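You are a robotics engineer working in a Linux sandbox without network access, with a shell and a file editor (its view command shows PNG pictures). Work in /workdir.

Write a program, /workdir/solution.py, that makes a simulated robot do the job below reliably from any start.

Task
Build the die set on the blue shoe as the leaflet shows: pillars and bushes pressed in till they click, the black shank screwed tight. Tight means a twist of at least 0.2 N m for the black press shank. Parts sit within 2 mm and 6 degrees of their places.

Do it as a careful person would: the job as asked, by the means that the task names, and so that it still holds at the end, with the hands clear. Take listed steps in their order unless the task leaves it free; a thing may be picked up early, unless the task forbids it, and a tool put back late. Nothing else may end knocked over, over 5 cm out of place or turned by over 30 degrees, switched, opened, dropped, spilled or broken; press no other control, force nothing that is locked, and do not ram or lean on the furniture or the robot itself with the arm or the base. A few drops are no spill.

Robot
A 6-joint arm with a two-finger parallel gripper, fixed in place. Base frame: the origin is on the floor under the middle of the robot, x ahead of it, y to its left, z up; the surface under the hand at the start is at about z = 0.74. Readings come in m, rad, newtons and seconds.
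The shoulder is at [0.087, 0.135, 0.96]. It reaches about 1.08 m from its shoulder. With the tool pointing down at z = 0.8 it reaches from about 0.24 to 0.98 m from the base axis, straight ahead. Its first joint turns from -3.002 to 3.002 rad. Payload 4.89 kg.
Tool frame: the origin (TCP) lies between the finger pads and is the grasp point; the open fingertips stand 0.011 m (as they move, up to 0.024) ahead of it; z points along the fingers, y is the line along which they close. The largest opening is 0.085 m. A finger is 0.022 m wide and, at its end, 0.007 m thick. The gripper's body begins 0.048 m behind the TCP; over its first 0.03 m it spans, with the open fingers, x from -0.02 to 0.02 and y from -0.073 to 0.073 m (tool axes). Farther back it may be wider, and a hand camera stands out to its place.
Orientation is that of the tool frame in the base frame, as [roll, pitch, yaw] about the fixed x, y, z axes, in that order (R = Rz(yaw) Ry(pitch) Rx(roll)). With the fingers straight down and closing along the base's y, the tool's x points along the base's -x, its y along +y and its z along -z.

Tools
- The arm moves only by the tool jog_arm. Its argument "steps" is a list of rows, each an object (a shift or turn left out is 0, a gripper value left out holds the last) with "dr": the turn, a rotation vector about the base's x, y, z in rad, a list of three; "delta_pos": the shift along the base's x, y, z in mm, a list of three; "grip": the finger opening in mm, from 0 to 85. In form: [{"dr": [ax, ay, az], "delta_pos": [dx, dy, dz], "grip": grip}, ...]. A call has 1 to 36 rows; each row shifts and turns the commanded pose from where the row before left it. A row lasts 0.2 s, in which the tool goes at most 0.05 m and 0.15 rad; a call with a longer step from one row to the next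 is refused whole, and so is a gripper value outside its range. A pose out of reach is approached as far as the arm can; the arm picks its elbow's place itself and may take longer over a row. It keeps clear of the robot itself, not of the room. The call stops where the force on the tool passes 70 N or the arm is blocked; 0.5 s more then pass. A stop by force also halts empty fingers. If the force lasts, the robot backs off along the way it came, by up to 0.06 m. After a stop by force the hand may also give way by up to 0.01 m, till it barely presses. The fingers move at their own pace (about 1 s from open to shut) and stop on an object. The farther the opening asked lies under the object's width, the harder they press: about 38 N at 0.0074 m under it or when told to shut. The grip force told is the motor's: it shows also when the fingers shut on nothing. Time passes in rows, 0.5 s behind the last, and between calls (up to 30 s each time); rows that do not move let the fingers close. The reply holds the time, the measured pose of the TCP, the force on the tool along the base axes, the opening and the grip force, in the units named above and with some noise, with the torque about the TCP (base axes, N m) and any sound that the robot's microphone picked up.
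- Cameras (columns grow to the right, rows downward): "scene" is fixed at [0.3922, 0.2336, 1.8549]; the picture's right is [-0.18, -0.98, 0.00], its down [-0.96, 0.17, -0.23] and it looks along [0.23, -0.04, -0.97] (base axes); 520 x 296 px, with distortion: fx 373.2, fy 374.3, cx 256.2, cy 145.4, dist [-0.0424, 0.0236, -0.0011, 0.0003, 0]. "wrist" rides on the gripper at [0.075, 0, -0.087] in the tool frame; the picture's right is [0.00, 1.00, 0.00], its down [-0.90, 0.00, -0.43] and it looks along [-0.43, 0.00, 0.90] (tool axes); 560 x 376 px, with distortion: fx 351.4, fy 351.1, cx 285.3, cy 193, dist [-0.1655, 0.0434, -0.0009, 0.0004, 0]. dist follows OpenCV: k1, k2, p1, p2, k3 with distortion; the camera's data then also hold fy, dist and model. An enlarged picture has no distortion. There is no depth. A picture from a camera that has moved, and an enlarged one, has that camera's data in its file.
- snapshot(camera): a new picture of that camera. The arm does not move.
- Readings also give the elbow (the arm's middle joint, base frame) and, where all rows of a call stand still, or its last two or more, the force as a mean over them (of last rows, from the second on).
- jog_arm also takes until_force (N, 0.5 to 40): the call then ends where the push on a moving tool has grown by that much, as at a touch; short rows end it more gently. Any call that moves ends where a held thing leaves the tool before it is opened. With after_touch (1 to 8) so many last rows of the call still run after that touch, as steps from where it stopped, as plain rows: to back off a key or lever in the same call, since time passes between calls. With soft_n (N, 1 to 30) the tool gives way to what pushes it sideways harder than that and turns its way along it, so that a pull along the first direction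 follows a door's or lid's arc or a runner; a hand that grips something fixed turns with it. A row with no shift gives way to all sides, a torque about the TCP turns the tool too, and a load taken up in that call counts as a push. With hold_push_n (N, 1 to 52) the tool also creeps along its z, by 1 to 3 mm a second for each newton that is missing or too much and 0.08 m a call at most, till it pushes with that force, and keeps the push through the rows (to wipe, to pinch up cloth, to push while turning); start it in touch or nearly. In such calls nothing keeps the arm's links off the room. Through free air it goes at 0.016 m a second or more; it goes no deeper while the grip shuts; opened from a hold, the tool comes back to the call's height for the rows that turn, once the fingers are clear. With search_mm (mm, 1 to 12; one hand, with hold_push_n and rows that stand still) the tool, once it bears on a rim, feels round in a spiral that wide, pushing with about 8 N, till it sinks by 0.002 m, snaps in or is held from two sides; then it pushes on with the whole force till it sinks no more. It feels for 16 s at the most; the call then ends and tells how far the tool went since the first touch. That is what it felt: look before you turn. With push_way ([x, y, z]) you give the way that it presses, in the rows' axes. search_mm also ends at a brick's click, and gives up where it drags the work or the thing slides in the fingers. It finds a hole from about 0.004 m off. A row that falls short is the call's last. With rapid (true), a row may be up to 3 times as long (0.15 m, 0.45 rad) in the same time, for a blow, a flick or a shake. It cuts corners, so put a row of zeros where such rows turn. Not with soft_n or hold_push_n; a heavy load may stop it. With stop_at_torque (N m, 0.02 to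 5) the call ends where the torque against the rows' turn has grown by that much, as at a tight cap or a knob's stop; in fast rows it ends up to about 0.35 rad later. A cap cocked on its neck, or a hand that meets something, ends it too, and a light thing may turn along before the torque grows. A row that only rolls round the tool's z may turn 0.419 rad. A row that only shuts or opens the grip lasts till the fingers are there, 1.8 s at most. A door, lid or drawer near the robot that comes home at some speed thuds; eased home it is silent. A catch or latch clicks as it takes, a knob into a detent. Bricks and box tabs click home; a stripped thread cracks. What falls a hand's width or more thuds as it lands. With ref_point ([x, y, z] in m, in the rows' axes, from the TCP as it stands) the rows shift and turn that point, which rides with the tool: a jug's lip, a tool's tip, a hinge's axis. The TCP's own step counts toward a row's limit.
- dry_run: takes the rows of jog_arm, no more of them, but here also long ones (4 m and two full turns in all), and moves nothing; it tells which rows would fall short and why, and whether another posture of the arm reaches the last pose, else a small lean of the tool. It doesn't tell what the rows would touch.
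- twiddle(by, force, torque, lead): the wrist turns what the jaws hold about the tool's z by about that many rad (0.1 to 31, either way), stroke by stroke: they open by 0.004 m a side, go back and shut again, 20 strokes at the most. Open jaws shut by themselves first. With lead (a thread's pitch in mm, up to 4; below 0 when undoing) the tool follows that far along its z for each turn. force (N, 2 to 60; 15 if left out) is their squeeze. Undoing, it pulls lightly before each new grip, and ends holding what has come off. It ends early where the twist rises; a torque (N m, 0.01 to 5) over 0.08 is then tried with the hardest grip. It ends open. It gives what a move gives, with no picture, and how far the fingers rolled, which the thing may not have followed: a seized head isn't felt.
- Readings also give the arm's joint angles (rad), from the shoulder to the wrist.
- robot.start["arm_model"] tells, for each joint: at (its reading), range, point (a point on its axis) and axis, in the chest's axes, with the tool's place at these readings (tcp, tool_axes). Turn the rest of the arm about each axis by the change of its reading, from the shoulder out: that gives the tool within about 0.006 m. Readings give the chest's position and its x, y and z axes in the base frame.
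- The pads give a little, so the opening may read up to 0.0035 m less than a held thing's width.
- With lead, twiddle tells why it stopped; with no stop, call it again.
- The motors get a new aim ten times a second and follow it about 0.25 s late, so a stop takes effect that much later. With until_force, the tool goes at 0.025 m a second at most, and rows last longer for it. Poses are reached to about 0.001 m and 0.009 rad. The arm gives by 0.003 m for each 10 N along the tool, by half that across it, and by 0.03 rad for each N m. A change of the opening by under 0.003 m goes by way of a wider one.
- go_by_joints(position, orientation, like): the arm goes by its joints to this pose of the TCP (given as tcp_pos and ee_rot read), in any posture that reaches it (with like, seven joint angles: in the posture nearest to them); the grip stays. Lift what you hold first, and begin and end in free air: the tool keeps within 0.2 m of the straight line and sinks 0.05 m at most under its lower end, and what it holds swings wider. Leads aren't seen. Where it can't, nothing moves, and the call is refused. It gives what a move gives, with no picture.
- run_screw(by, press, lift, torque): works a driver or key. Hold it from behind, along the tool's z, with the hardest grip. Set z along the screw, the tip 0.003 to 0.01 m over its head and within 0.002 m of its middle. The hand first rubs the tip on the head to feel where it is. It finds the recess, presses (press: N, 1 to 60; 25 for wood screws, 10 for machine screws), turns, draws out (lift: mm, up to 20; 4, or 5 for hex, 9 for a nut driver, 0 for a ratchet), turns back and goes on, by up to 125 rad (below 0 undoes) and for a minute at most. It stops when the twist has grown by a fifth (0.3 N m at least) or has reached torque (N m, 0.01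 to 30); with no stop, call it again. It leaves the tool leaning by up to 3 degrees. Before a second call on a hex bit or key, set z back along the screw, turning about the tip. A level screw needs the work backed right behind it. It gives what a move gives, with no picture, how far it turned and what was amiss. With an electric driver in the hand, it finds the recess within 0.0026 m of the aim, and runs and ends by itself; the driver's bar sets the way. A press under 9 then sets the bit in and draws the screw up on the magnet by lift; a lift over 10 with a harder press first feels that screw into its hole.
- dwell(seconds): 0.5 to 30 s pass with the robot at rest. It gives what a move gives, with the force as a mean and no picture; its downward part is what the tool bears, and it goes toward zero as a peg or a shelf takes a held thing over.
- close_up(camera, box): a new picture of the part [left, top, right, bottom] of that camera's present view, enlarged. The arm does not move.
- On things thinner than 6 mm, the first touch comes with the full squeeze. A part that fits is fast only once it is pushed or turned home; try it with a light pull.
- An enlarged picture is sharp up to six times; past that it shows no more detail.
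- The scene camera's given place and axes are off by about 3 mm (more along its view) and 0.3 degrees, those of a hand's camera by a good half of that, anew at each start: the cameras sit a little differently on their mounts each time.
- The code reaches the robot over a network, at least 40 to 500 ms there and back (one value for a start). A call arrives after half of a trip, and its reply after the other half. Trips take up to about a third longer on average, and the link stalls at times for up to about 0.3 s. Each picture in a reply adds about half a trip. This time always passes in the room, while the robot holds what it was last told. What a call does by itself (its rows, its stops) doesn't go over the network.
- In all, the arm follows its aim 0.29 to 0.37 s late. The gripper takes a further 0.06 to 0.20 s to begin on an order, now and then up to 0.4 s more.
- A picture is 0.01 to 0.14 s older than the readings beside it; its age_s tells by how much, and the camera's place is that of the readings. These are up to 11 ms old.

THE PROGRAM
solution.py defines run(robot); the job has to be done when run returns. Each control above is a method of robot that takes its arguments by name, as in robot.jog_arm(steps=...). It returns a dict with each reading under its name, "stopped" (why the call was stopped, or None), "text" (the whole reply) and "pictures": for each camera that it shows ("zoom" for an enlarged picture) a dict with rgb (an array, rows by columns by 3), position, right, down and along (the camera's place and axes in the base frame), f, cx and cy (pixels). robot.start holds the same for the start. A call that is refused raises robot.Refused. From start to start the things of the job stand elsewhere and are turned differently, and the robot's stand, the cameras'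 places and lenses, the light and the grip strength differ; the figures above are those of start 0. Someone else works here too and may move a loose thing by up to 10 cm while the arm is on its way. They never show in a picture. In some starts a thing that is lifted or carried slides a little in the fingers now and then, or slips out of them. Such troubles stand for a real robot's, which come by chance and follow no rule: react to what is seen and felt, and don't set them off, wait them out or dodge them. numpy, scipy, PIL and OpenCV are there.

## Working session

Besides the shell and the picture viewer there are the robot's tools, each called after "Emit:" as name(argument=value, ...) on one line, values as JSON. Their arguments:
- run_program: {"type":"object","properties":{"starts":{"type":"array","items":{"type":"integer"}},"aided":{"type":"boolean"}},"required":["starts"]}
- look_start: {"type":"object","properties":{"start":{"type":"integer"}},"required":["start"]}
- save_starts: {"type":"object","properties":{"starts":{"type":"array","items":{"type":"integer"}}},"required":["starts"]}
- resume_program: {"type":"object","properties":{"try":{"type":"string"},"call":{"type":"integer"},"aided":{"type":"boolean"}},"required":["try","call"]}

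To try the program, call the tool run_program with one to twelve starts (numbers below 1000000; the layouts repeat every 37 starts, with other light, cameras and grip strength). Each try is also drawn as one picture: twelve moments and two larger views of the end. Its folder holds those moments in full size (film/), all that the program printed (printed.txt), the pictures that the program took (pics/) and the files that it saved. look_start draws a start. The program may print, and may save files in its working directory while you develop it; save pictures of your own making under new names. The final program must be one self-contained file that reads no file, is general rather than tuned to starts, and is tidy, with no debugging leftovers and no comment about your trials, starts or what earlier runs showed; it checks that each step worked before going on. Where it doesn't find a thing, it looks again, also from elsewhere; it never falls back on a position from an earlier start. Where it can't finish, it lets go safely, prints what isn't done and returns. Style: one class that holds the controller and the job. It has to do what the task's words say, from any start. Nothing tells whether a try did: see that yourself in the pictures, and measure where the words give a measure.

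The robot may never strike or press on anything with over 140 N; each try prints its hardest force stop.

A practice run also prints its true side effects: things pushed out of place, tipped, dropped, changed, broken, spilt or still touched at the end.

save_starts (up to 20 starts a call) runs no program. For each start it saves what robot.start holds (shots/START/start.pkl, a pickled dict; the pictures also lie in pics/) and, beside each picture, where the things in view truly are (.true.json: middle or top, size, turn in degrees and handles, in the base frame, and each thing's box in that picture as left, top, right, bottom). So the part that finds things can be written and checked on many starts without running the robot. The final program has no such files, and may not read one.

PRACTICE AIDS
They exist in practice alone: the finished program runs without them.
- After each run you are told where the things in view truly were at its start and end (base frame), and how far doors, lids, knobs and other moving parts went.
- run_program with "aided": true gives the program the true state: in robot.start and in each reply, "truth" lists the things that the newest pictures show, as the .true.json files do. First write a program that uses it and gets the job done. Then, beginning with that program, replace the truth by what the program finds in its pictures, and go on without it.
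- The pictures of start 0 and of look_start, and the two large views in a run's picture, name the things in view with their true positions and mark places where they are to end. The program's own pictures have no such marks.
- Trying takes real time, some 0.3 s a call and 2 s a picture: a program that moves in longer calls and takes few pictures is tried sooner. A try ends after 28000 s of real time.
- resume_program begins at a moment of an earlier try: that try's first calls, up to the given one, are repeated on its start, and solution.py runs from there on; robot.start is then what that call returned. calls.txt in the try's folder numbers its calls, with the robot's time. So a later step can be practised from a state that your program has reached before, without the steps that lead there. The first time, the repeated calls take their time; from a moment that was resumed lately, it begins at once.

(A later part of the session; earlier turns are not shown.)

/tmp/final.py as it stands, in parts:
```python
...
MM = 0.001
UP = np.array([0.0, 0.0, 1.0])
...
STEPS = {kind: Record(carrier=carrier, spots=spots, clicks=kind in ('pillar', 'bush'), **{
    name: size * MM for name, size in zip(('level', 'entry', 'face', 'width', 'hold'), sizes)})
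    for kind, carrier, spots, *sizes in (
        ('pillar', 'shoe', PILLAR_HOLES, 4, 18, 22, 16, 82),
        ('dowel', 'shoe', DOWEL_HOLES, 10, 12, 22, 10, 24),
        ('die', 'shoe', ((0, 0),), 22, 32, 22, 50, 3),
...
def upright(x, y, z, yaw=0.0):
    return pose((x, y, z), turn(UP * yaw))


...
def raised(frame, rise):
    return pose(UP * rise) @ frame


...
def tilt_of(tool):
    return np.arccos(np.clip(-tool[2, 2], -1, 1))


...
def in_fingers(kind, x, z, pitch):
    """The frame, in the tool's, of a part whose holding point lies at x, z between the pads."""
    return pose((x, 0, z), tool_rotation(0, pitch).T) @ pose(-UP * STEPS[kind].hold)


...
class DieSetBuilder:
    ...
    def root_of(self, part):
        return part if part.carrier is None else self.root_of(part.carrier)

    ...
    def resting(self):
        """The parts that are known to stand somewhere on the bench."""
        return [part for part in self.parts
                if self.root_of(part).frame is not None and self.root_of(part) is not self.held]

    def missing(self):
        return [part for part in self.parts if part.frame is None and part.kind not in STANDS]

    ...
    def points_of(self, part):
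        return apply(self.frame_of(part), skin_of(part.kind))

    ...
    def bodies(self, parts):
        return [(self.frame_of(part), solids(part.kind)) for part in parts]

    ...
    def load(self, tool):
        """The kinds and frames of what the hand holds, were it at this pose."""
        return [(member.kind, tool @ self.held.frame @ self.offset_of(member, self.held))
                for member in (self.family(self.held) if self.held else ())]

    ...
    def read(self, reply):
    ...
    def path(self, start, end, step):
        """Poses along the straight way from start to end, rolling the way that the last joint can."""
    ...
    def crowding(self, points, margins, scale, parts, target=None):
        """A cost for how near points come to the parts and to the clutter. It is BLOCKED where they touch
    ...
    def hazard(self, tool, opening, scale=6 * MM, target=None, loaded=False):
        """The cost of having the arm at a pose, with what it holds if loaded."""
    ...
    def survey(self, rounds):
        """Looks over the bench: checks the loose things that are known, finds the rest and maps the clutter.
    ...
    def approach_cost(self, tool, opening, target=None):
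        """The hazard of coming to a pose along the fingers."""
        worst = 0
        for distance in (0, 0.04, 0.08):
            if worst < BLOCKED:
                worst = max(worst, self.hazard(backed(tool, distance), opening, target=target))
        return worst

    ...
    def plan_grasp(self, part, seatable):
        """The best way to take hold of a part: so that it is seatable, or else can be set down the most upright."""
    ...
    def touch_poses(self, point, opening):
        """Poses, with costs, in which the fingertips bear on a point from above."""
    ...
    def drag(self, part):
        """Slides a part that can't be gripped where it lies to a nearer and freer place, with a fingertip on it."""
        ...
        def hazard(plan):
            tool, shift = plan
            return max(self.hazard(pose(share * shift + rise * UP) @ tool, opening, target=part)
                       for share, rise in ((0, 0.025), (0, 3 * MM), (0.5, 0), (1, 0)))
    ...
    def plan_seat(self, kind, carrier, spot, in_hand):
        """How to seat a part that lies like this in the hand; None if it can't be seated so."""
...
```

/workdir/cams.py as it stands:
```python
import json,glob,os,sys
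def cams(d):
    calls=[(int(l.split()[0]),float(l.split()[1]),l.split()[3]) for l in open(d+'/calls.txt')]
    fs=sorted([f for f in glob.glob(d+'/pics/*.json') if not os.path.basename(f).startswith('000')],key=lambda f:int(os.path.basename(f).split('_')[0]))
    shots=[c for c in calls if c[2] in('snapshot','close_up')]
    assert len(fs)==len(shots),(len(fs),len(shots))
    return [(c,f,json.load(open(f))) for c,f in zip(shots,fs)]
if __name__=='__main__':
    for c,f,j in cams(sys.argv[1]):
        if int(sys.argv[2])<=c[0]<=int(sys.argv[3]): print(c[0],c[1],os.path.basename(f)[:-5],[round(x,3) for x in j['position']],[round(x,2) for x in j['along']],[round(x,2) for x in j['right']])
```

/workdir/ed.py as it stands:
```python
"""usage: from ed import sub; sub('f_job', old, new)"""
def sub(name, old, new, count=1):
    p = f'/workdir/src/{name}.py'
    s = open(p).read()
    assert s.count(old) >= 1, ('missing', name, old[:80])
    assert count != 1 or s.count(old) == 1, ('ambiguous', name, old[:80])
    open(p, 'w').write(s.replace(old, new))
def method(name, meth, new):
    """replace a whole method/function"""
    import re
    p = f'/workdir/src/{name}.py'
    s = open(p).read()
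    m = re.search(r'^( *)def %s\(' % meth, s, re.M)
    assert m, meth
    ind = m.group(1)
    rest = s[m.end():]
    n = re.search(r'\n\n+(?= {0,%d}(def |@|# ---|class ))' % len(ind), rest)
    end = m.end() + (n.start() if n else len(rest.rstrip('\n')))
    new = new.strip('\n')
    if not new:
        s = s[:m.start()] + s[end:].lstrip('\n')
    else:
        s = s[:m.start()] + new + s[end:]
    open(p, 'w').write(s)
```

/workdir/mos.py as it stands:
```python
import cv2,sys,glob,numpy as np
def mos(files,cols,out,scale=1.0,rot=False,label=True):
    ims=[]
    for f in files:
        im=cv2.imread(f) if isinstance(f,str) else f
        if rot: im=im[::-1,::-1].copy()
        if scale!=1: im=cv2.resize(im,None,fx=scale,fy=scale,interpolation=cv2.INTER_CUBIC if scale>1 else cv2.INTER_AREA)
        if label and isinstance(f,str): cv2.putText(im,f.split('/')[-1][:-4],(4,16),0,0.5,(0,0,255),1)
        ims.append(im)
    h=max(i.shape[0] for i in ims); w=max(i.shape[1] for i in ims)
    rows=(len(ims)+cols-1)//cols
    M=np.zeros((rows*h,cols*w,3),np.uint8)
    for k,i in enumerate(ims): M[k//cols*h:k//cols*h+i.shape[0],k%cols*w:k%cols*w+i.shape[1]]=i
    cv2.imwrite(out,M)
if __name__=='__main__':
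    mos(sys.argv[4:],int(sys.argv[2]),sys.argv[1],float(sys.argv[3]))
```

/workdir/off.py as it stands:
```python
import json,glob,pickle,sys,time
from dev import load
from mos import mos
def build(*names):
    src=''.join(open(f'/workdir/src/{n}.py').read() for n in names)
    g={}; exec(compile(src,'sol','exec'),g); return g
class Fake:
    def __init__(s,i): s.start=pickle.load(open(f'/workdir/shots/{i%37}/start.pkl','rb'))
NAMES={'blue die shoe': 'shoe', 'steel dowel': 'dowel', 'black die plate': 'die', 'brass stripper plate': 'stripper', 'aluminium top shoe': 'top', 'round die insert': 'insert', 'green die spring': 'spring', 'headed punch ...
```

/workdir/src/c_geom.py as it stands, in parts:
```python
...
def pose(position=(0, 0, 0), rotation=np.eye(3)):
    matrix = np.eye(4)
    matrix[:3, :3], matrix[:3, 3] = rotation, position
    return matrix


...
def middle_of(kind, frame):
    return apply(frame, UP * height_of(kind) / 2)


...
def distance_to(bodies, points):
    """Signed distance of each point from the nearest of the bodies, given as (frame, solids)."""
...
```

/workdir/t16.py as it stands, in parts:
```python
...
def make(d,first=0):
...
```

Emit:
run_program(starts=[30,31,32,33,34,35,36,58,60,64])

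```text
start 30: the program ran to its end; ended at 874 s after 531 calls; force stops 0; side effects: none; picture: runs/050_start30/film.png
truly, at the start (base frame, m): blue die shoe middle [0.735, -0.137, 0.751], turned -35.0 degrees; steel dowel middle [0.943, 0.07, 0.772], turned -85.0 degrees; steel dowel middle [0.948, 0.026, 0.772], turned -85.0 degrees; black die plate middle [0.911, -0.103, 0.747], turned -55.0 degrees; brass stripper plate middle [0.733, 0.241, 0.746], turned 130.0 degrees; aluminium top shoe middle [0.957, -0.28, 0.749], turned -100.0 degrees; round die insert middle [0.698, -0.611, 0.747], turned -159.0 degrees; green die spring middle [0.813, 0.016, 0.765], turned -41.0 degrees; headed punch middle [0.749, -0.389, 0.765], turned 116.0 degrees; round die insert middle [0.778, -0.256, 0.747], turned 79.0 degrees; green die spring middle [0.696, 0.085, 0.765], turned 138.0 degrees; headed punch middle [0.798, -0.51, 0.765], turned -58.0 degrees; guide pillar middle [0.935, 0.162, 0.806], turned -85.0 degrees; guide pillar middle [0.939, 0.116, 0.806], turned -85.0 degrees; bronze guide bush middle [0.975, -0.547, 0.753], turned -82.0 degrees; bronze guide bush middle [0.778, -0.457, 0.753], turned -153.0 degrees
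truly, at the end (base frame, m): blue die shoe middle [0.735, -0.137, 0.751], turned -35.0 degrees; steel dowel middle [0.771, -0.144, 0.772], turned -46.0 degrees; steel dowel middle [0.699, -0.129, 0.772], turned -90.0 degrees; black die plate middle [0.735, -0.136, 0.769], turned -34.0 degrees; brass stripper plate middle [0.735, -0.136, 0.782], turned 146.0 degrees; aluminium top shoe middle [0.957, -0.281, 0.749], turned -101.0 degrees; green die spring middle [0.681, -0.099, 0.787], turned -61.0 degrees; headed punch middle [0.749, -0.389, 0.765], turned 116.0 degrees; green die spring middle [0.789, -0.174, 0.787], turned 134.0 degrees; headed punch middle [0.798, -0.51, 0.765], turned -58.0 degrees; guide pillar middle [0.681, -0.099, 0.8], turned -90.0 degrees; guide pillar middle [0.789, -0.174, 0.8], turned -89.0 degrees; bronze guide bush middle [0.969, -0.216, 0.755], turned -136.0 degrees; bronze guide bush middle [0.945, -0.346, 0.755], turned -164.0 degrees; black press shank middle [0.942, -0.422, 0.758], turned 166.0 degrees
Setback: the top can neither be gripped nor slid.
Setback: the top can neither be gripped nor slid.
Setback: the top can neither be gripped nor slid.
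Setback: the top can neither be gripped nor slid.
Setback: the top can neither be gripped nor slid.
Setback: the top can neither be gripped nor slid.
Setback: the top can neither be gripped nor slid.
Setback: the top can neither be gripped nor slid.
Setback: the top can neither be gripped nor slid.
Setback: the top can neither be gripped nor slid.
Setback: the top can neither be gripped nor slid.
Stopped: too many setbacks. Not done: top, punch, punch, shank

start 31: the program ran to its end; ended at 1205 s after 790 calls; force stops 0; side effects: none; picture: runs/050_start31/film.png
truly, at the start (base frame, m): blue die shoe middle [0.755, -0.034, 0.751], turned -177.0 degrees; steel dowel middle [0.847, 0.155, 0.772], turned -93.0 degrees; steel dowel middle [0.845, 0.111, 0.772], turned -93.0 degrees; black die plate middle [1.01, 0.244, 0.747], turned -48.0 degrees; brass stripper plate middle [0.96, 0.122, 0.746], turned -96.0 degrees; aluminium top shoe middle [0.778, -0.331, 0.749], turned -95.0 degrees; round die insert middle [0.887, -0.552, 0.747], turned -79.0 degrees; green die spring middle [0.671, 0.081, 0.765], turned 147.0 degrees; headed punch middle [0.685, -0.151, 0.765], turned -44.0 degrees; round die insert middle [0.644, -0.111, 0.747], turned -138.0 degrees; green die spring middle [0.636, 0.319, 0.765], turned 107.0 degrees; headed punch middle [0.878, -0.1, 0.765], turned -20.0 degrees; guide pillar middle [0.851, 0.247, 0.806], turned -93.0 degrees; guide pillar middle [0.849, 0.201, 0.806], turned -93.0 degrees; bronze guide bush middle [0.917, -0.13, 0.753], turned -173.0 degrees; bronze guide bush middle [0.808, -0.48, 0.753], turned 54.0 degrees
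truly, at the end (base frame, m): blue die shoe middle [0.755, -0.034, 0.751], turned -177.0 degrees; black die plate middle [0.755, -0.034, 0.769], turned 3.0 degrees; brass stripper plate middle [0.755, -0.033, 0.782], turned -178.0 degrees; aluminium top shoe middle [0.755, -0.034, 0.821], turned -178.0 degrees; green die spring middle [0.689, -0.036, 0.787], turned 151.0 degrees; green die spring middle [0.821, -0.031, 0.787], turned 110.0 degrees; guide pillar middle [0.821, -0.031, 0.8], turned -91.0 degrees; guide pillar middle [0.689, -0.037, 0.8], turned -90.0 degrees; bronze guide bush middle [0.689, -0.036, 0.827], turned 100.0 degrees; bronze guide bush middle [0.821, -0.031, 0.827], turned -19.0 degrees; black press shank middle [0.755, -0.034, 0.847], turned 45.0 degrees; short beech block middle [0.867, -0.295, 0.754], turned -90.0 degrees
Setback: the insert has been moved.
Setback: the insert is not where it was seen.
The die set is built.

start 32: the program ran to its end; ended at 1356 s after 798 calls; force stops 0; side effects: none; picture: runs/050_start32/film.png
truly, at the start (base frame, m): blue die shoe middle [0.706, -0.065, 0.751], turned -22.0 degrees; black die plate middle [0.978, 0.378, 0.747], turned -101.0 degrees; brass stripper plate middle [0.714, 0.115, 0.746], turned -121.0 degrees; aluminium top shoe middle [0.643, -0.218, 0.749], turned 6.0 degrees; round die insert middle [0.623, -0.412, 0.747], turned 9.0 degrees; round die insert middle [0.894, -0.346, 0.747], turned 161.0 degrees; bronze guide bush middle [0.848, -0.511, 0.753], turned -69.0 degrees; bronze guide bush middle [0.786, -0.449, 0.753], turned 110.0 degrees; black press shank middle [0.845, -0.201, 0.766], turned -86.0 degrees; inner ring middle [0.727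, -0.585, 0.756], turned -90.0 degrees
truly, at the end (base frame, m): blue die shoe middle [0.706, -0.065, 0.751], turned -22.0 degrees; steel dowel middle [0.669, -0.066, 0.772], turned -101.0 degrees; black die plate middle [0.705, -0.066, 0.769], turned 158.0 degrees; brass stripper plate middle [0.706, -0.066, 0.782], turned 157.0 degrees; aluminium top shoe middle [0.706, -0.065, 0.821], turned -23.0 degrees; green die spring middle [0.767, -0.09, 0.787], turned -93.0 degrees; headed punch middle [0.719, -0.071, 0.804], turned -123.0 degrees; green die spring middle [0.645, -0.041, 0.787], turned 171.0 degrees; headed punch middle [0.693, -0.06, 0.804], turned -176.0 degrees; guide pillar middle [0.645, -0.04, 0.8], turned -105.0 degrees; guide pillar middle [0.767, -0.09, 0.8], turned -105.0 degrees; bronze guide bush middle [0.767, -0.091, 0.827], turned -76.0 degrees; bronze guide bush middle [0.645, -0.04, 0.827], turned 88.0 degrees; black press shank middle [0.706, -0.065, 0.847], turned -141.0 degrees; inner ring middle [0.727, -0.585, 0.756], turned -90.0 degrees
Setback: the insert has been moved.
Setback: the insert is not where it was seen.
The die set is built.

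start 33: the program ran to its end; ended at 1220 s after 751 calls; force stops 0; side effects: none; picture: runs/050_start33/film.png
truly, at the start (base frame, m): blue die shoe middle [0.71, 0.028, 0.751], turned -149.0 degrees; steel dowel middle [0.867, 0.273, 0.772], turned -93.0 degrees; steel dowel middle [0.865, 0.229, 0.772], turned -93.0 degrees; black die plate middle [0.883, 0.126, 0.747], turned 1.0 degrees; brass stripper plate middle [0.652, 0.345, 0.746], turned -8.0 degrees; aluminium top shoe middle [0.754, -0.179, 0.749], turned 68.0 degrees; green die spring middle [0.736, 0.474, 0.765], turned -38.0 degrees; headed punch middle [0.789, 0.143, 0.765], turned -131.0 degrees; green die spring middle [0.574, 0.186, 0.765], turned -180.0 degrees; headed punch middle [0.979, -0.352, 0.765], turned -113.0 degrees; guide pillar middle [0.871, 0.364, 0.806], turned -93.0 degrees; guide pillar middle [0.869, 0.319, 0.806], turned -93.0 degrees; bronze guide bush middle [0.645, -0.249, 0.753], turned 55.0 degrees; bronze guide bush middle [0.69, -0.354, 0.753], turned 55.0 degrees; black press shank middle [0.881, 0.011, 0.766], turned 30.0 degrees; drilled beech block middle [0.868, 0.297, 0.754], turned -93.0 degrees
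truly, at the end (base frame, m): blue die shoe middle [0.71, 0.028, 0.751], turned -149.0 degrees; steel dowel middle [0.732, 0.057, 0.772], turned 65.0 degrees; black die plate middle [0.71, 0.027, 0.769], turned 31.0 degrees; brass stripper plate middle [0.71, 0.027, 0.782], turned 31.0 degrees; aluminium top shoe middle [0.71, 0.028, 0.821], turned 31.0 degrees; green die spring middle [0.654, -0.007, 0.787], turned -179.0 degrees; guide pillar middle [0.654, -0.006, 0.8], turned -91.0 degrees; bronze guide bush middle [0.654, -0.006, 0.827], turned 9.0 degrees; bronze guide bush middle [0.767, 0.061, 0.827], turned 26.0 degrees; black press shank middle [0.71, 0.028, 0.847], turned 147.0 degrees; drilled beech block middle [0.868, 0.297, 0.754], turned -93.0 degrees
Setback: the dowel has slipped out of the fingers.
Setback: the insert is not where it was seen.
Setback: the bush has slipped out of the fingers.
The die set is built.

start 34: the program ran to its end; ended at 1094 s after 739 calls; force stops 0; side effects: none; picture: runs/050_start34/film.png
truly, at the start (base frame, m): blue die shoe middle [0.672, -0.028, 0.751], turned -82.0 degrees; black die plate middle [0.812, 0.015, 0.747], turned 177.0 degrees; brass stripper plate middle [0.68, 0.161, 0.746], turned -32.0 degrees; aluminium top shoe middle [0.459, -0.095, 0.749], turned 32.0 degrees; round die insert middle [0.619, -0.23, 0.747], turned -5.0 degrees; green die spring middle [0.513, 0.18, 0.765], turned 72.0 degrees; headed punch middle [0.769, -0.114, 0.765], turned -88.0 degrees; round die insert middle [0.643, -0.297, 0.747], turned 1.0 degrees; green die spring middle [0.798, 0.407, 0.765], turned -103.0 degrees; headed punch middle [0.59, 0.034, 0.765], turned 134.0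 degrees; guide pillar middle [0.812, 0.277, 0.806], turned -91.0 degrees; guide pillar middle [0.811, 0.231, 0.806], turned -91.0 degrees; bronze guide bush middle [0.805, -0.216, 0.753], turned -72.0 degrees; bronze guide bush middle [0.539, -0.318, 0.753], turned -169.0 degrees; black press shank middle [0.702, -0.497, 0.766], turned -108.0 degrees
truly, at the end (base frame, m): blue die shoe middle [0.672, -0.028, 0.751], turned -82.0 degrees; black die plate middle [0.672, -0.029, 0.769], turned -83.0 degrees; brass stripper plate middle [0.672, -0.029, 0.782], turned -83.0 degrees; aluminium top shoe middle [0.672, -0.028, 0.821], turned 97.0 degrees; green die spring middle [0.681, -0.094, 0.787], turned 79.0 degrees; green die spring middle [0.663, 0.038, 0.787], turned -111.0 degrees; guide pillar middle [0.663, 0.037, 0.8], turned -98.0 degrees; guide pillar middle [0.681, -0.094, 0.8], turned -54.0 degrees; bronze guide bush middle [0.664, 0.037, 0.827], turned -5.0 degrees; bronze guide bush middle [0.68, -0.094, 0.827], turned -101.0 degrees; black press shank middle [0.672, -0.028, 0.847], turned -42.0 degrees
Setback: the die has been moved.
Setback: the die is not where it was seen.
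The die set is built.

start 35: the program ran to its end; ended at 1281 s after 741 calls; force stops 0; side effects: none; picture: runs/050_start35/film.png
truly, at the start (base frame, m): blue die shoe middle [0.822, -0.006, 0.751], turned 49.0 degrees; black die plate middle [0.639, 0.009, 0.747], turned -173.0 degrees; brass stripper plate middle [0.531, 0.312, 0.746], turned 65.0 degrees; aluminium top shoe middle [0.738, -0.242, 0.749], turned -94.0 degrees; round die insert middle [0.57, -0.24, 0.747], turned -17.0 degrees; green die spring middle [0.678, 0.274, 0.765], turned -43.0 degrees; headed punch middle [0.678, 0.097, 0.765], turned 159.0 degrees; round die insert middle [0.833, -0.47, 0.747], turned 3.0 degrees; green die spring middle [0.733, 0.132, 0.765], turned -33.0 degrees; headed punch middle [0.6, -0.139, 0.765], turned -91.0 degrees; guide pillar middle [0.833, 0.308, 0.806], turned -87.0 degrees; guide pillar middle [0.835, 0.262, 0.806], turned -87.0 degrees; bronze guide bush middle [0.934, -0.223, 0.753], turned 120.0 degrees; bronze guide bush middle [0.932, -0.324, 0.753], turned 7.0 degrees; black press shank middle [0.75, -0.525, 0.766], turned 83.0 degrees; inner ring middle [0.727, -0.585, 0.756], turned -90.0 degrees
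truly, at the end (base frame, m): blue die shoe middle [0.822, -0.006, 0.751], turned 49.0 degrees; black die plate middle [0.822, -0.005, 0.769], turned -131.0 degrees; brass stripper plate middle [0.822, -0.006, 0.782], turned 49.0 degrees; aluminium top shoe middle [0.822, -0.006, 0.821], turned -131.0 degrees; green die spring middle [0.779, -0.055, 0.787], turned -39.0 degrees; green die spring middle [0.865, 0.045, 0.787], turned 42.0 degrees; guide pillar middle [0.865, 0.044, 0.8], turned -83.0 degrees; guide pillar middle [0.779, -0.056, 0.8], turned -83.0 degrees; bronze guide bush middle [0.779, -0.056, 0.827], turned 64.0 degrees; bronze guide bush middle [0.866, 0.044, 0.827], turned -34.0 degrees; black press shank middle [0.822, -0.006, 0.847], turned -6.0 degrees; inner ring middle [0.727, -0.585, 0.756], turned -90.0 degrees
Setback: the spring has been moved.
Setback: the spring is not where it was seen.
The die set is built.

start 36: the program ran to its end; ended at 1220 s after 755 calls; force stops 0; side effects: none; picture: runs/050_start36/film.png
truly, at the start (base frame, m): blue die shoe middle [0.603, 0.05, 0.751], turned 122.0 degrees; steel dowel middle [0.767, 0.191, 0.772], turned -90.0 degrees; steel dowel middle [0.767, 0.147, 0.772], turned -90.0 degrees; black die plate middle [0.877, -0.136, 0.747], turned 78.0 degrees; brass stripper plate middle [0.874, 0.018, 0.746], turned -165.0 degrees; aluminium top shoe middle [0.668, -0.184, 0.749], turned -94.0 degrees; round die insert middle [0.636, -0.388, 0.747], turned -12.0 degrees; green die spring middle [0.836, 0.233, 0.765], turned 109.0 degrees; headed punch middle [0.894, -0.255, 0.765], turned 71.0 degrees; round die insert middle [0.646, -0.516, 0.747], turned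 165.0 degrees; green die spring middle [0.677, 0.23, 0.765], turned 131.0 degrees; headed punch middle [0.604, -0.163, 0.765], turned 14.0 degrees; guide pillar middle [0.767, 0.283, 0.806], turned -90.0 degrees; guide pillar middle [0.767, 0.237, 0.806], turned -90.0 degrees; bronze guide bush middle [0.502, -0.147, 0.753], turned -126.0 degrees; bronze guide bush middle [0.773, -0.375, 0.753], turned -122.0 degrees
truly, at the end (base frame, m): blue die shoe middle [0.603, 0.05, 0.751], turned 122.0 degrees; black die plate middle [0.604, 0.05, 0.769], turned 123.0 degrees; brass stripper plate middle [0.604, 0.05, 0.782], turned 122.0 degrees; aluminium top shoe middle [0.604, 0.05, 0.821], turned -58.0 degrees; green die spring middle [0.568, 0.106, 0.787], turned 64.0 degrees; green die spring middle [0.639, -0.006, 0.787], turned 130.0 degrees; guide pillar middle [0.568, 0.105, 0.8], turned -87.0 degrees; guide pillar middle [0.639, -0.006, 0.8], turned -102.0 degrees; bronze guide bush middle [0.639, -0.006, 0.827], turned -95.0 degrees; bronze guide bush middle [0.568, 0.106, 0.827], turned -45.0 degrees; black press shank middle [0.604, 0.05, 0.847], turned -134.0 degrees; drilled beech block middle [0.767, 0.215, 0.754], turned -90.0 degrees
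Setback: the insert has slipped out of the fingers.
Setback: the stripper has been moved.
Setback: the stripper is not where it was seen.
Setback: the top has slipped out of the fingers.
The die set is built.

start 58: the program ran to its end; ended at 1013 s after 762 calls; force stops 0; side effects: none; picture: runs/050_start58/film.png
truly, at the start (base frame, m): blue die shoe middle [0.604, 0.091, 0.751], turned -97.0 degrees; steel dowel middle [0.836, 0.189, 0.772], turned -95.0 degrees; steel dowel middle [0.832, 0.145, 0.772], turned -95.0 degrees; black die plate middle [0.755, -0.036, 0.747], turned 124.0 degrees; brass stripper plate middle [0.696, 0.343, 0.746], turned 106.0 degrees; aluminium top shoe middle [0.494, -0.121, 0.749], turned -80.0 degrees; round die insert middle [0.607, -0.052, 0.747], turned -64.0 degrees; green die spring middle [0.564, 0.384, 0.765], turned 89.0 degrees; headed punch middle [0.69, 0.136, 0.765], turned 16.0 degrees; round die insert middle [0.614, -0.351, 0.747], turned -101.0 degrees; green die spring middle [0.447, 0.14, 0.765], turned 159.0 degrees; headed punch middle [0.535, -0.41, 0.765], turned 42.0 degrees; guide pillar middle [0.845, 0.281, 0.806], turned -95.0 degrees; guide pillar middle [0.841, 0.235, 0.806], turned -95.0 degrees; bronze guide bush middle [0.787, -0.354, 0.753], turned 38.0 degrees; bronze guide bush middle [0.699, -0.45, 0.753], turned -114.0 degrees
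truly, at the end (base frame, m): blue die shoe middle [0.604, 0.091, 0.751], turned -97.0 degrees; steel dowel middle [0.594, 0.126, 0.772], turned -105.0 degrees; black die plate middle [0.604, 0.091, 0.769], turned 83.0 degrees; brass stripper plate middle [0.603, 0.09, 0.782], turned 83.0 degrees; aluminium top shoe middle [0.604, 0.091, 0.821], turned -97.0 degrees; green die spring middle [0.612, 0.156, 0.787], turned 83.0 degrees; green die spring middle [0.596, 0.025, 0.787], turned 151.0 degrees; guide pillar middle [0.612, 0.156, 0.8], turned -102.0 degrees; guide pillar middle [0.596, 0.025, 0.8], turned -133.0 degrees; bronze guide bush middle [0.612, 0.156, 0.827], turned 31.0 degrees; bronze guide bush middle [0.596, 0.025, 0.827], turned -151.0 degrees; black press shank middle [0.604, 0.091, 0.847], turned -87.0 degrees
Setback: the spring cannot be seated as it lies in the fingers.
The die set is built.

start 60: the program ran to its end; ended at 1232 s after 781 calls; force stops 0; side effects: none; picture: runs/050_start60/film.png
truly, at the start (base frame, m): blue die shoe middle [0.673, 0.093, 0.751], turned -33.0 degrees; steel dowel middle [0.792, 0.333, 0.772], turned -107.0 degrees; steel dowel middle [0.778, 0.291, 0.772], turned -107.0 degrees; black die plate middle [0.498, 0.047, 0.747], turned -26.0 degrees; brass stripper plate middle [0.576, 0.468, 0.746], turned 43.0 degrees; aluminium top shoe middle [0.545, -0.175, 0.749], turned 42.0 degrees; round die insert middle [0.811, -0.345, 0.747], turned -103.0 degrees; green die spring middle [0.643, 0.3, 0.765], turned -8.0 degrees; headed punch middle [0.811, 0.046, 0.765], turned 43.0 degrees; round die insert middle [0.871, -0.178, 0.747], turned 151.0 degrees; green die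 spring middle [0.575, 0.246, 0.765], turned -126.0 degrees; headed punch middle [0.62, -0.353, 0.765], turned 111.0 degrees; guide pillar middle [0.805, 0.377, 0.806], turned -107.0 degrees; bronze guide bush middle [0.757, -0.314, 0.753], turned -7.0 degrees; bronze guide bush middle [0.691, -0.259, 0.753], turned -150.0 degrees; black press shank middle [0.846, 0.109, 0.766], turned 146.0 degrees
truly, at the end (base frame, m): blue die shoe middle [0.673, 0.093, 0.751], turned -33.0 degrees; black die plate middle [0.673, 0.093, 0.769], turned -33.0 degrees; brass stripper plate middle [0.673, 0.093, 0.782], turned -33.0 degrees; aluminium top shoe middle [0.673, 0.093, 0.821], turned -33.0 degrees; green die spring middle [0.618, 0.129, 0.787], turned -9.0 degrees; green die spring middle [0.729, 0.057, 0.787], turned 56.0 degrees; guide pillar middle [0.618, 0.129, 0.8], turned -109.0 degrees; guide pillar middle [0.729, 0.058, 0.8], turned -110.0 degrees; bronze guide bush middle [0.729, 0.057, 0.827], turned -85.0 degrees; bronze guide bush middle [0.618, 0.129, 0.827], turned 146.0 degrees; black press shank middle [0.673, 0.093, 0.847], turned 9.0 degrees
Setback: the bush has been moved.
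Setback: the bush is not where it was seen.
The die set is built.

start 64: the program ran to its end; ended at 1199 s after 754 calls; force stops 0; side effects: none; picture: runs/050_start64/film.png
truly, at the start (base frame, m): blue die shoe middle [0.627, -0.112, 0.751], turned -17.0 degrees; black die plate middle [0.933, 0.206, 0.747], turned 44.0 degrees; brass stripper plate middle [0.835, -0.116, 0.746], turned -158.0 degrees; aluminium top shoe middle [0.547, -0.527, 0.749], turned -69.0 degrees; round die insert middle [0.779, -0.462, 0.747], turned 36.0 degrees; green die spring middle [0.643, 0.086, 0.765], turned -72.0 degrees; headed punch middle [0.845, -0.502, 0.765], turned -7.0 degrees; round die insert middle [0.807, -0.509, 0.747], turned -51.0 degrees; green die spring middle [0.578, 0.173, 0.765], turned -122.0 degrees; headed punch middle [0.736, -0.254, 0.765], turned -27.0 degrees; guide pillar middle [0.785, 0.229, 0.806], turned -88.0 degrees; guide pillar middle [0.786, 0.183, 0.806], turned -88.0 degrees; bronze guide bush middle [0.574, -0.235, 0.753], turned -178.0 degrees; bronze guide bush middle [0.652, -0.565, 0.753], turned 2.0 degrees; black press shank middle [0.906, -0.225, 0.766], turned 91.0 degrees; short beech block middle [0.817, -0.345, 0.754], turned -90.0 degrees
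truly, at the end (base frame, m): blue die shoe middle [0.628, -0.112, 0.751], turned -17.0 degrees; steel dowel middle [0.591, -0.115, 0.772], turned -73.0 degrees; black die plate middle [0.627, -0.111, 0.769], turned -17.0 degrees; brass stripper plate middle [0.627, -0.111, 0.782], turned 163.0 degrees; aluminium top shoe middle [0.627, -0.112, 0.821], turned -17.0 degrees; green die spring middle [0.564, -0.093, 0.787], turned -77.0 degrees; green die spring middle [0.69, -0.131, 0.787], turned -128.0 degrees; guide pillar middle [0.564, -0.093, 0.8], turned -90.0 degrees; guide pillar middle [0.691, -0.131, 0.8], turned -90.0 degrees; bronze guide bush middle [0.69, -0.131, 0.827], turned -121.0 degrees; bronze guide bush middle [0.564, -0.092, 0.827], turned 59.0 degrees; black press shank middle [0.627, -0.112, 0.847], turned 87.0 degrees; short beech block middle [0.817, -0.345, 0.754], turned -90.0 degrees
Setback: the stripper has slipped out of the fingers.
The die set is built.
```

```bash
cd /workdir; cd runs/050_start30; python3 ../../mos.py ../../v/a.png 3 0.75 $(ls pics/*.png | sort -V | tail -3) $(ls pics/*_wrist.png | sort -V | sed -n '16,19p') $(ls film/* | sort -V | tail -2); cd ../..; sed -n 357,388p src/c_geom.py
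```

```text
def in_fingers(kind, x, z, pitch):
    """The frame, in the tool's, of a part whose holding point lies at x, z between the pads."""
    return pose((x, 0, z), tool_rotation(0, pitch).T) @ pose(-UP * STEPS[kind].hold)


def holds(kind, pitch, up=None):
    """Ways, with costs, to have a part between the pads at a pitch. For a part that doesn't stand, up is the
    vertical in the tool's x and z. A leaning fingertip takes the part near its lower corner, which has to stay high.
    """
    step, axis = STEPS[kind], -np.array([np.sin(pitch), np.cos(pitch)])
    corner = np.array([np.clip(-15 * (axis if up is None else up)[0], -7, 7) * MM, fingertip(step.width)])
    if kind in PLATES:
        # Upside down, a plate is held as near to its top as otherwise to its foot.
        side = np.sign(np.cos(pitch))
        corner[0] *= side
        sunk = corner - axis * (side * (11 * MM - abs(corner[0])) * abs(axis[0])
                                + (side < 0) * (height_of(kind) - 2 * step.hold))
        found = [(0.05 * abs(shift), sunk + shift * MM * axis[::-1] * (-1, 1)) for shift in (0, -12, 12, -24, 24)]
    elif up is None:
        found = [(0.25 * abs(x) + 0.4 * rise, corner + (x * MM, 0) - rise * MM * axis)
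                 for x, rise in product((0, -5, 5), (0, 5.5))
                 if abs(corner[0] + x * MM) < 8 * MM and step.hold + rise * MM < grip_zone(kind)[1] - 3 * MM]
    else:
        found = [(0.2 * (10 - depth) + 3 * abs(share - 0.5),
                  corner + depth * MM * up + (step.hold - np.interp(share, (0, 1), grip_zone(kind))) * axis)
                 for depth, share in product((10, 7, 4.5, 3, 1.5, 0.5), (0.5, 0.25, 0.75))]
    return [(cost, np.r_[place, pitch]) for cost, place in found]
```

View /workdir/runs/050_start30/film.png

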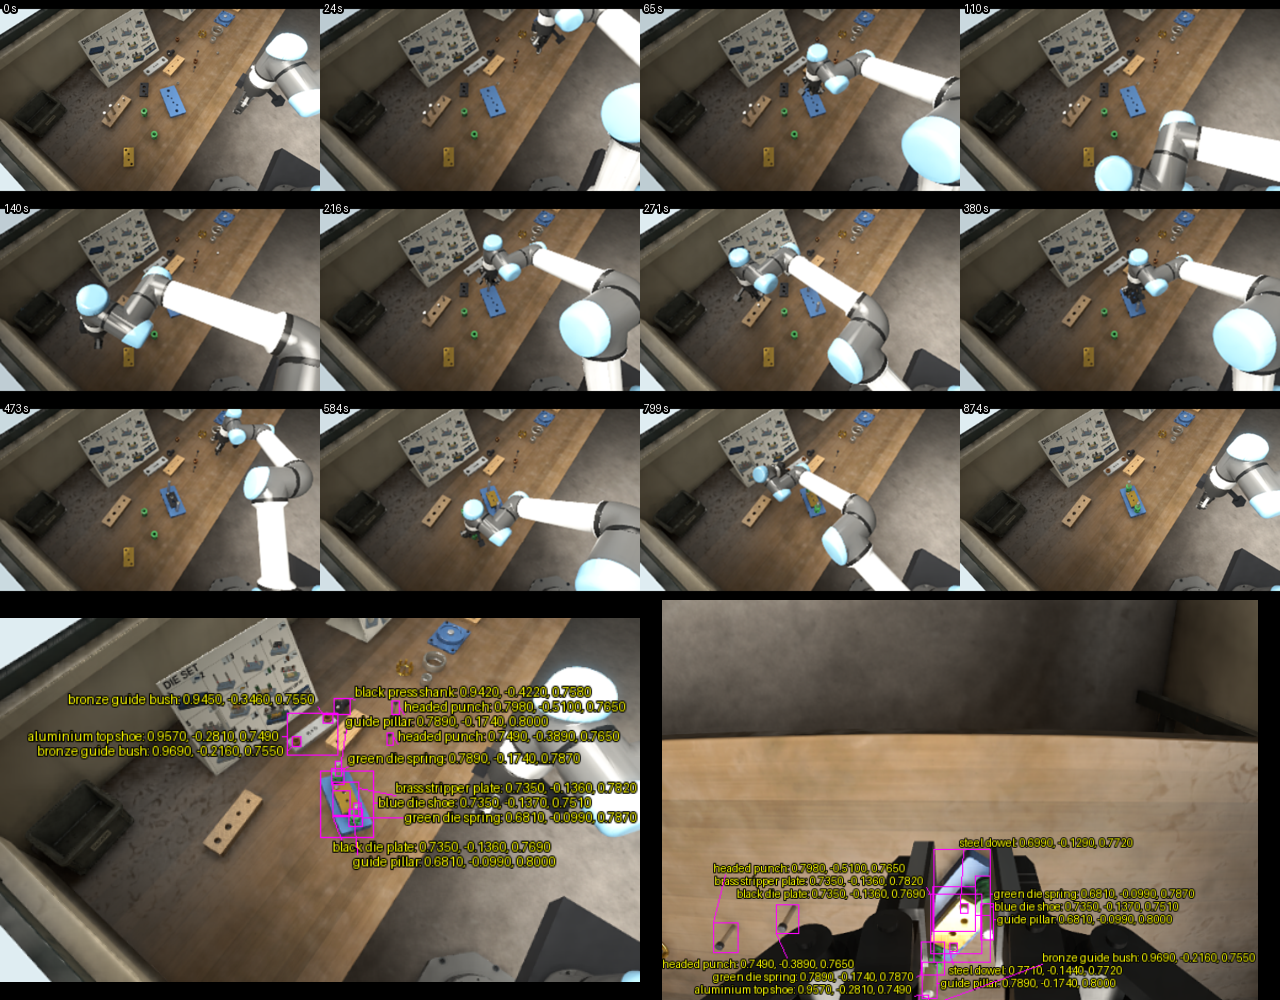

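View /workdir/v/a.png

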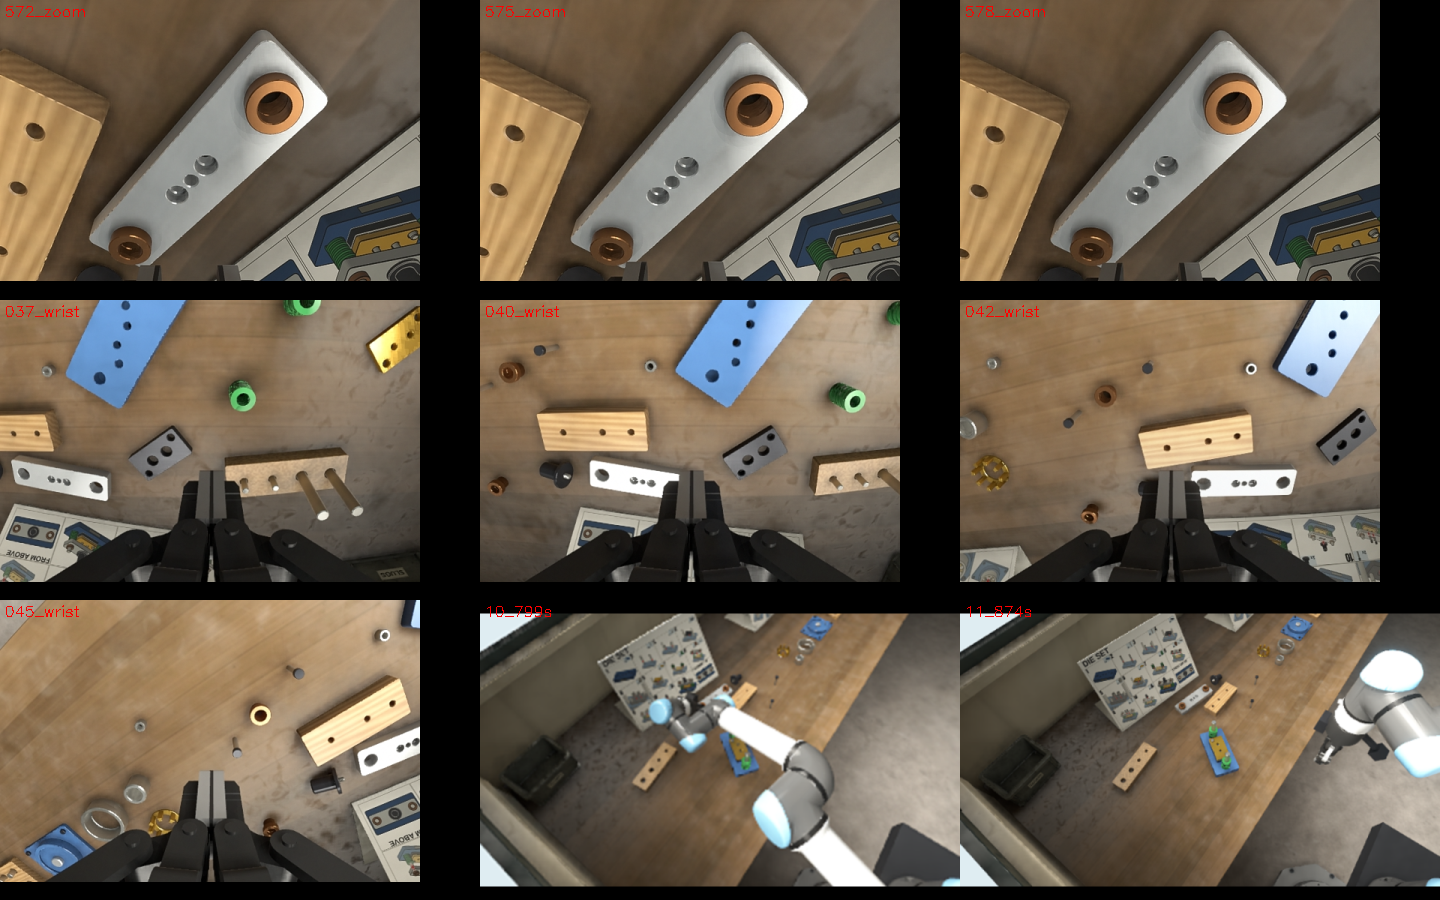

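```bash
cd /workdir; cat > t19.py <<'E'
from t16 import *
import copy,os
def state():
    b=make('runs/050_start30'); b.survey(0)
    if b.missing(): b.survey(1)
    print('missing',[p.kind for p in b.missing()])
    return {k:v for k,v in vars(b).items() if k in('parts','clutter','blobs','fixtures','wall','mount_error')}
if not os.path.exists('/tmp/s30.pkl'): pickle.dump(state(),open('/tmp/s30.pkl','wb'))
b=make('runs/050_start30'); vars(b).update(pickle.load(open('/tmp/s30.pkl','rb')))
K=lambda k:[p for p in b.parts if p.kind==k]
shoe,top=K('shoe')[0],K('top')[0]
for kind in ('pillar','dowel','die','insert','stripper','spring','bush'):
    for p,spot in zip(K(kind),STEPS[kind].spots):
        p.carrier=top if kind=='bush' else shoe; p.frame=upright(*np.multiply(spot,MM),STEPS[kind].level)
for p in b.resting():
    if p.carrier is None: print(p.kind,(p.frame[:3,3]/MM).round(),end='; ')
seatable=lambda ih: b.plan_seat('top',shoe,(0,0),ih) is not None
b.say=lambda *a:None; b.glide=lambda *a,**k:True; b.lose=lambda p:None; b.find_strays=lambda:None
b.touch=lambda tool,o,f: print('  touch',(tool[:3,3]/MM).round(),'tilt',round(tilt_of(tool),2),'hazard',round(b.hazard(raised(tool,0.003),o,target=top),2))
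b.push_down=lambda f,sh: print('  slide',(np.sum(sh,0)/MM).round(),len(sh))
for k in range(4):
    t=time.time(); g=b.plan_grasp(top,seatable)
    print('\ntop',(top.frame[:3,3]/MM).round(),round(np.hypot(*top.frame[:2,3]),3),'grasp',g and (g.hold/MM).round(), g and (round(b.approach_cost(g.tool,g.opening,top),2), seatable(in_fingers('top',*g.hold))))
    if g: break
    try: b.drag(top)
    except Setback as e: print(e); break
    print('  time',round(time.time()-t,1))
E
timeout 200 python3 t19.py; python3 - <<'E'
from ed import sub
sub('f_job','''        for heading, distance in product(np.arange(16) * np.pi / 8, (0.04, 0.08, 0.12, 0.16)):''','''        farthest = max(0.95, np.hypot(*middle[:2]) - 0.015)
        for heading, distance in product(np.arange(32) * np.pi / 16, (0.04, 0.08, 0.12, 0.16, 0.2)):''')
sub('f_job','''            if x > self.front and np.hypot(x, y) < 0.95 and distance_to''','''            if x > self.front and np.hypot(x, y) < farthest and distance_to''')
E
timeout 200 python3 t19.py; ./mkfinal /tmp/final.py
```

```text
missing []
shoe [ 735. -136.  740.]; rack [941.  94. 740.]; block [ 867. -345.  740.]; top [ 957. -280.  740.]; punch [ 797. -510.  740.]; punch [ 748. -390.  740.]; shank [ 945. -396.  765.]; 
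top [ 957. -280.  740.] 0.997 grasp None None
the top can neither be gripped nor slid
shoe [ 735. -136.  740.]; rack [941.  94. 740.]; block [ 867. -345.  740.]; top [ 957. -280.  740.]; punch [ 797. -510.  740.]; punch [ 748. -390.  740.]; shank [ 945. -396.  765.]; 
top [ 957. -280.  740.] 0.997 grasp None None
the top can neither be gripped nor slid
1910 /tmp/final.py
unused def __init__
attrs never read set()
undefined set()
self attrs undefined set()
```

```bash
cd /workdir; cat > t20.py <<'E'
exec(open('t19.py').read().split("for k in range(4)")[0])
part=top; middle=middle_of('top',top.frame); points=b.points_of(top)+3*MM*UP
others=[o for o in b.resting() if b.root_of(o) is not top]
least=np.clip(distance_to(b.bodies(others),points).min(),-MM,8*MM)-MM; print('\nleast',least)
for h in np.arange(4,14)*np.pi/16:
  for d in (0.08,0.12,0.16,0.2):
    way=np.array([np.cos(h),np.sin(h),0]); x,y,_=middle+d*way
    swept=np.vstack([points+s*way for s in np.arange(0,d+MM,0.01)])
    cl=distance_to(b.bodies(others),swept).min()
    if np.hypot(x,y)<0.985 and cl>0:
        T=b.touch_poses(middle+0.009*UP+0.01*way,0.02)
        hz=[[min(b.hazard(pose(s*d*way+r*UP)@t,0.02,target=top),999) for s,r in ((0,0.025),(0,3*MM),(0.5,0),(1,0))] for _,t in T]
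        k=np.argmin(np.max(hz,1)); print(round(np.degrees(h)),d,'r %.3f clear %.4f'%(np.hypot(x,y),cl),'clutter %.1f'%b.crowding(swept,np.zeros(len(swept)),1,[]),np.round(hz[k],1))
E
timeout 200 python3 t20.py; grep -n "def cheapest" -A16 src/c_geom.py
```

```text
shoe [ 735. -136.  740.]; rack [941.  94. 740.]; block [ 867. -345.  740.]; top [ 957. -280.  740.]; punch [ 797. -510.  740.]; punch [ 748. -390.  740.]; shank [ 945. -396.  765.]; 
least 0.007
90 0.08 r 0.978 clear 0.0204 clutter 0.0 [100. 100. 100. 100.]
90 0.12 r 0.970 clear 0.0204 clutter 0.0 [100. 100. 100.   0.]
90 0.16 r 0.965 clear 0.0204 clutter 0.5 [100. 100. 100.   0.]
101 0.08 r 0.963 clear 0.0048 clutter 0.0 [100. 100. 100. 100.]
101 0.12 r 0.948 clear 0.0028 clutter 0.0 [100. 100. 100.   0.]
101 0.16 r 0.934 clear 0.0028 clutter 0.5 [0. 0. 0. 0.]
293:def cheapest(options, surcharge):
294-    """Of (cost, option) pairs, the option whose cost plus surcharge is least, and that sum."""
295-    best, least = None, BLOCKED
296-    for cost, option in sorted(options, key=lambda pair: pair[0]):
297-        if cost >= least - 0.05:
298-            break
299-        total = cost + surcharge(option)
300-        if total < least:
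301-            best, least = option, total
302-    return best, least
303-
304-
305-def tool_rotation(yaw, lean=0.0):
306-    """Fingers down and leaning towards the heading yaw, with the camera on the side they lean from."""
307-    return turn(UP * yaw) @ turn((0, -lean, 0)) @ OVER
308-
309-
```

```bash
cd /workdir; python3 - <<'E'
from ed import sub
sub('f_job','''            tool, shift = plan
            return max(self.hazard(pose(share * shift + rise * UP) @ tool, opening, target=part)
                       for share, rise in ((0, 0.025), (0, 3 * MM), (0.5, 0), (1, 0)))
''','''            (tool, shift), start, costs = plan, part.frame, []
            for share, rise in ((0, 0.025), (0, 3 * MM), (0.5, 3 * MM), (1, 3 * MM)):
                part.frame = pose(share * shift) @ start
                costs.append(self.hazard(pose(share * shift + rise * UP) @ tool, opening, target=part))
            part.frame = start
            return max(costs)
''')
E
timeout 200 python3 t19.py; ./mkfinal /tmp/final.py; sed -n '/def drag/,/def move_aside/p' /tmp/final.py; grep -h -A3 "dragged" runs/0[34]*/log.txt | cut -c1-140 | head -30
```

```text
shoe [ 735. -136.  740.]; rack [941.  94. 740.]; block [ 867. -345.  740.]; top [ 957. -280.  740.]; punch [ 797. -510.  740.]; punch [ 748. -390.  740.]; shank [ 945. -396.  765.]; 
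top [ 957. -280.  740.] 0.997 grasp None None
  touch [ 963. -270.  784.] tilt 0.2 hazard 0.0
  slide [  0. 120.   0.] 20
  time 0.3

top [ 957. -160.  740.] 0.97 grasp None None
  touch [ 948. -156.  782.] tilt 0.0 hazard 0.0
  slide [-37.  15.   0.] 6
  time 0.9

top [ 920. -145.  740.] 0.931 grasp [ 0. 21.  0.] (np.float64(0.0), True)
1913 /tmp/final.py
unused def __init__
attrs never read set()
undefined set()
self attrs undefined set()
    def drag(self, part):
        """Slides a part that can't be gripped where it lies to a nearer and freer place, with a fingertip on it."""
        middle, points, options = middle_of(part.kind, part.frame), self.points_of(part) + 3 * MM * UP, []
        opening, force = (20 * MM, 14) if part.kind in PLATES else (0.0, 5)
        others = [other for other in self.resting() if self.root_of(other) is not part]
        line = middle + np.outer(np.arange(0, 0.06, 0.2 * MM), UP)
        crown = line[distance_to(self.bodies([part]), line) < 0][-1]
        least = np.clip(distance_to(self.bodies(others), points).min(), -MM, 8 * MM) - MM
        farthest = max(0.95, np.hypot(*middle[:2]) - 0.015)
        for heading, distance in product(np.arange(32) * np.pi / 16, (0.04, 0.08, 0.12, 0.16, 0.2)):
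            way = np.array([np.cos(heading), np.sin(heading), 0])
            x, y, _ = middle + distance * way
            swept = np.vstack([points + step * way for step in np.arange(0, distance + MM, 0.01)])
            if x > self.front and np.hypot(x, y) < farthest and distance_to(self.bodies(others), swept).min() > least:
                cost = (40 * max(0.0, np.hypot(x, y) - 0.9) + 4 * distance
                        + self.crowding(swept, np.zeros(len(swept)), 1, [])
                        + 3 * self.crowding(points + distance * way, np.zeros(len(points)), 0.02, others))
                options += [(cost + more, (tool, distance * way))
                            for more, tool in self.touch_poses(crown + opening / 2 * way, opening)]

        def hazard(plan):
            (tool, shift), start, costs = plan, part.frame, []
            for share, rise in ((0, 0.025), (0, 3 * MM), (0.5, 3 * MM), (1, 3 * MM)):
                part.frame = pose(share * shift) @ start
                costs.append(self.hazard(pose(share * shift + rise * UP) @ tool, opening, target=part))
            part.frame = start
            return max(costs)
        plan = cheapest(options, hazard)[0]
        if plan is None:
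            raise Setback(f'the {part.kind} can neither be gripped nor slid')
        self.touch(plan[0], opening, force)
        count = int(np.linalg.norm(plan[1]) / (6 * MM))
        self.push_down(force, [plan[1] / count] * count)
        part.frame = pose(plan[1]) @ part.frame
        self.glide(raised(self.tool, 0.04), step=0.02)
        self.lose(part)
        self.find_strays()

    def move_aside(self, part):
 502.2 c50 dragged [882.6 237.6 776.6] [ 3.6  4.  14.1] [0.11, -0.01, -0.02] open 22.5 1.90 
 508.3 c53 examine stripper [884.9 239.6] rest 0.69 [890.5 237.5 746. ] 0.00 d043 d044
 512.8 c53 measure stripper [-0.   0.1 -0.   2.4] 0.67 d045
 525.2 c53 gripped [890.5 237.9 763.6] [-0.   0.   0.4] [-0.06, 0.07, 0.07] open 49.0 19.90 
--
 386.9 c46 dragged [884.  231.3 777.6] [ 1.1  1.3 15.4] [0.1, 0.03, 0.02] open 20.5 1.50 
 391.7 c49 examine stripper [885.  240.4] rest 0.72 [887.3 242.7 746. ] 0.00 d037 d038
 395.6 c49 measure stripper [-0.2  0.  -0.   1.3] 0.66 d039
 403.6 c49 gripped [886.7 242.1 763.1] [ 0.  -0.1  0.2] [0.1, -0.06, 0.0] open 50.0 33.10 
--
 440.9 c201 dragged [ 866.2 -308.1  766.4] [2.8 1.  5.1] [0.04, -0.07, 0.0] open 0.0 31.60 
 446.4 c203 examine pillar [ 865.1 -306.3] rest 0.04 [ 889.5 -330.6  748. ] 90.00 
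 446.4 c209 examine pillar [ 865.1 -306.3] lean 0.07 [ 883.1 -331.7  792.7] 36.44 
 489.1 c213   found pillar [818.4 421.3 750. ] 0.61 
```

```bash
cd /workdir; ./mkfinal; cp solution.py old/sol_051_final.py; diff old/sol_050_final.py solution.py
```

```text
1913 solution.py
unused def __init__
attrs never read set()
undefined set()
self attrs undefined set()
1513c1513,1514
<         for heading, distance in product(np.arange(16) * np.pi / 8, (0.04, 0.08, 0.12, 0.16)):
---
>         farthest = max(0.95, np.hypot(*middle[:2]) - 0.015)
>         for heading, distance in product(np.arange(32) * np.pi / 16, (0.04, 0.08, 0.12, 0.16, 0.2)):
1517c1518
<             if x > self.front and np.hypot(x, y) < 0.95 and distance_to(self.bodies(others), swept).min() > least:
---
>             if x > self.front and np.hypot(x, y) < farthest and distance_to(self.bodies(others), swept).min() > least:
1525,1527c1526,1531
<             tool, shift = plan
<             return max(self.hazard(pose(share * shift + rise * UP) @ tool, opening, target=part)
<                        for share, rise in ((0, 0.025), (0, 3 * MM), (0.5, 0), (1, 0)))
---
>             (tool, shift), start, costs = plan, part.frame, []
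>             for share, rise in ((0, 0.025), (0, 3 * MM), (0.5, 3 * MM), (1, 3 * MM)):
>                 part.frame = pose(share * shift) @ start
>                 costs.append(self.hazard(pose(share * shift + rise * UP) @ tool, opening, target=part))
>             part.frame = start
>             return max(costs)
```

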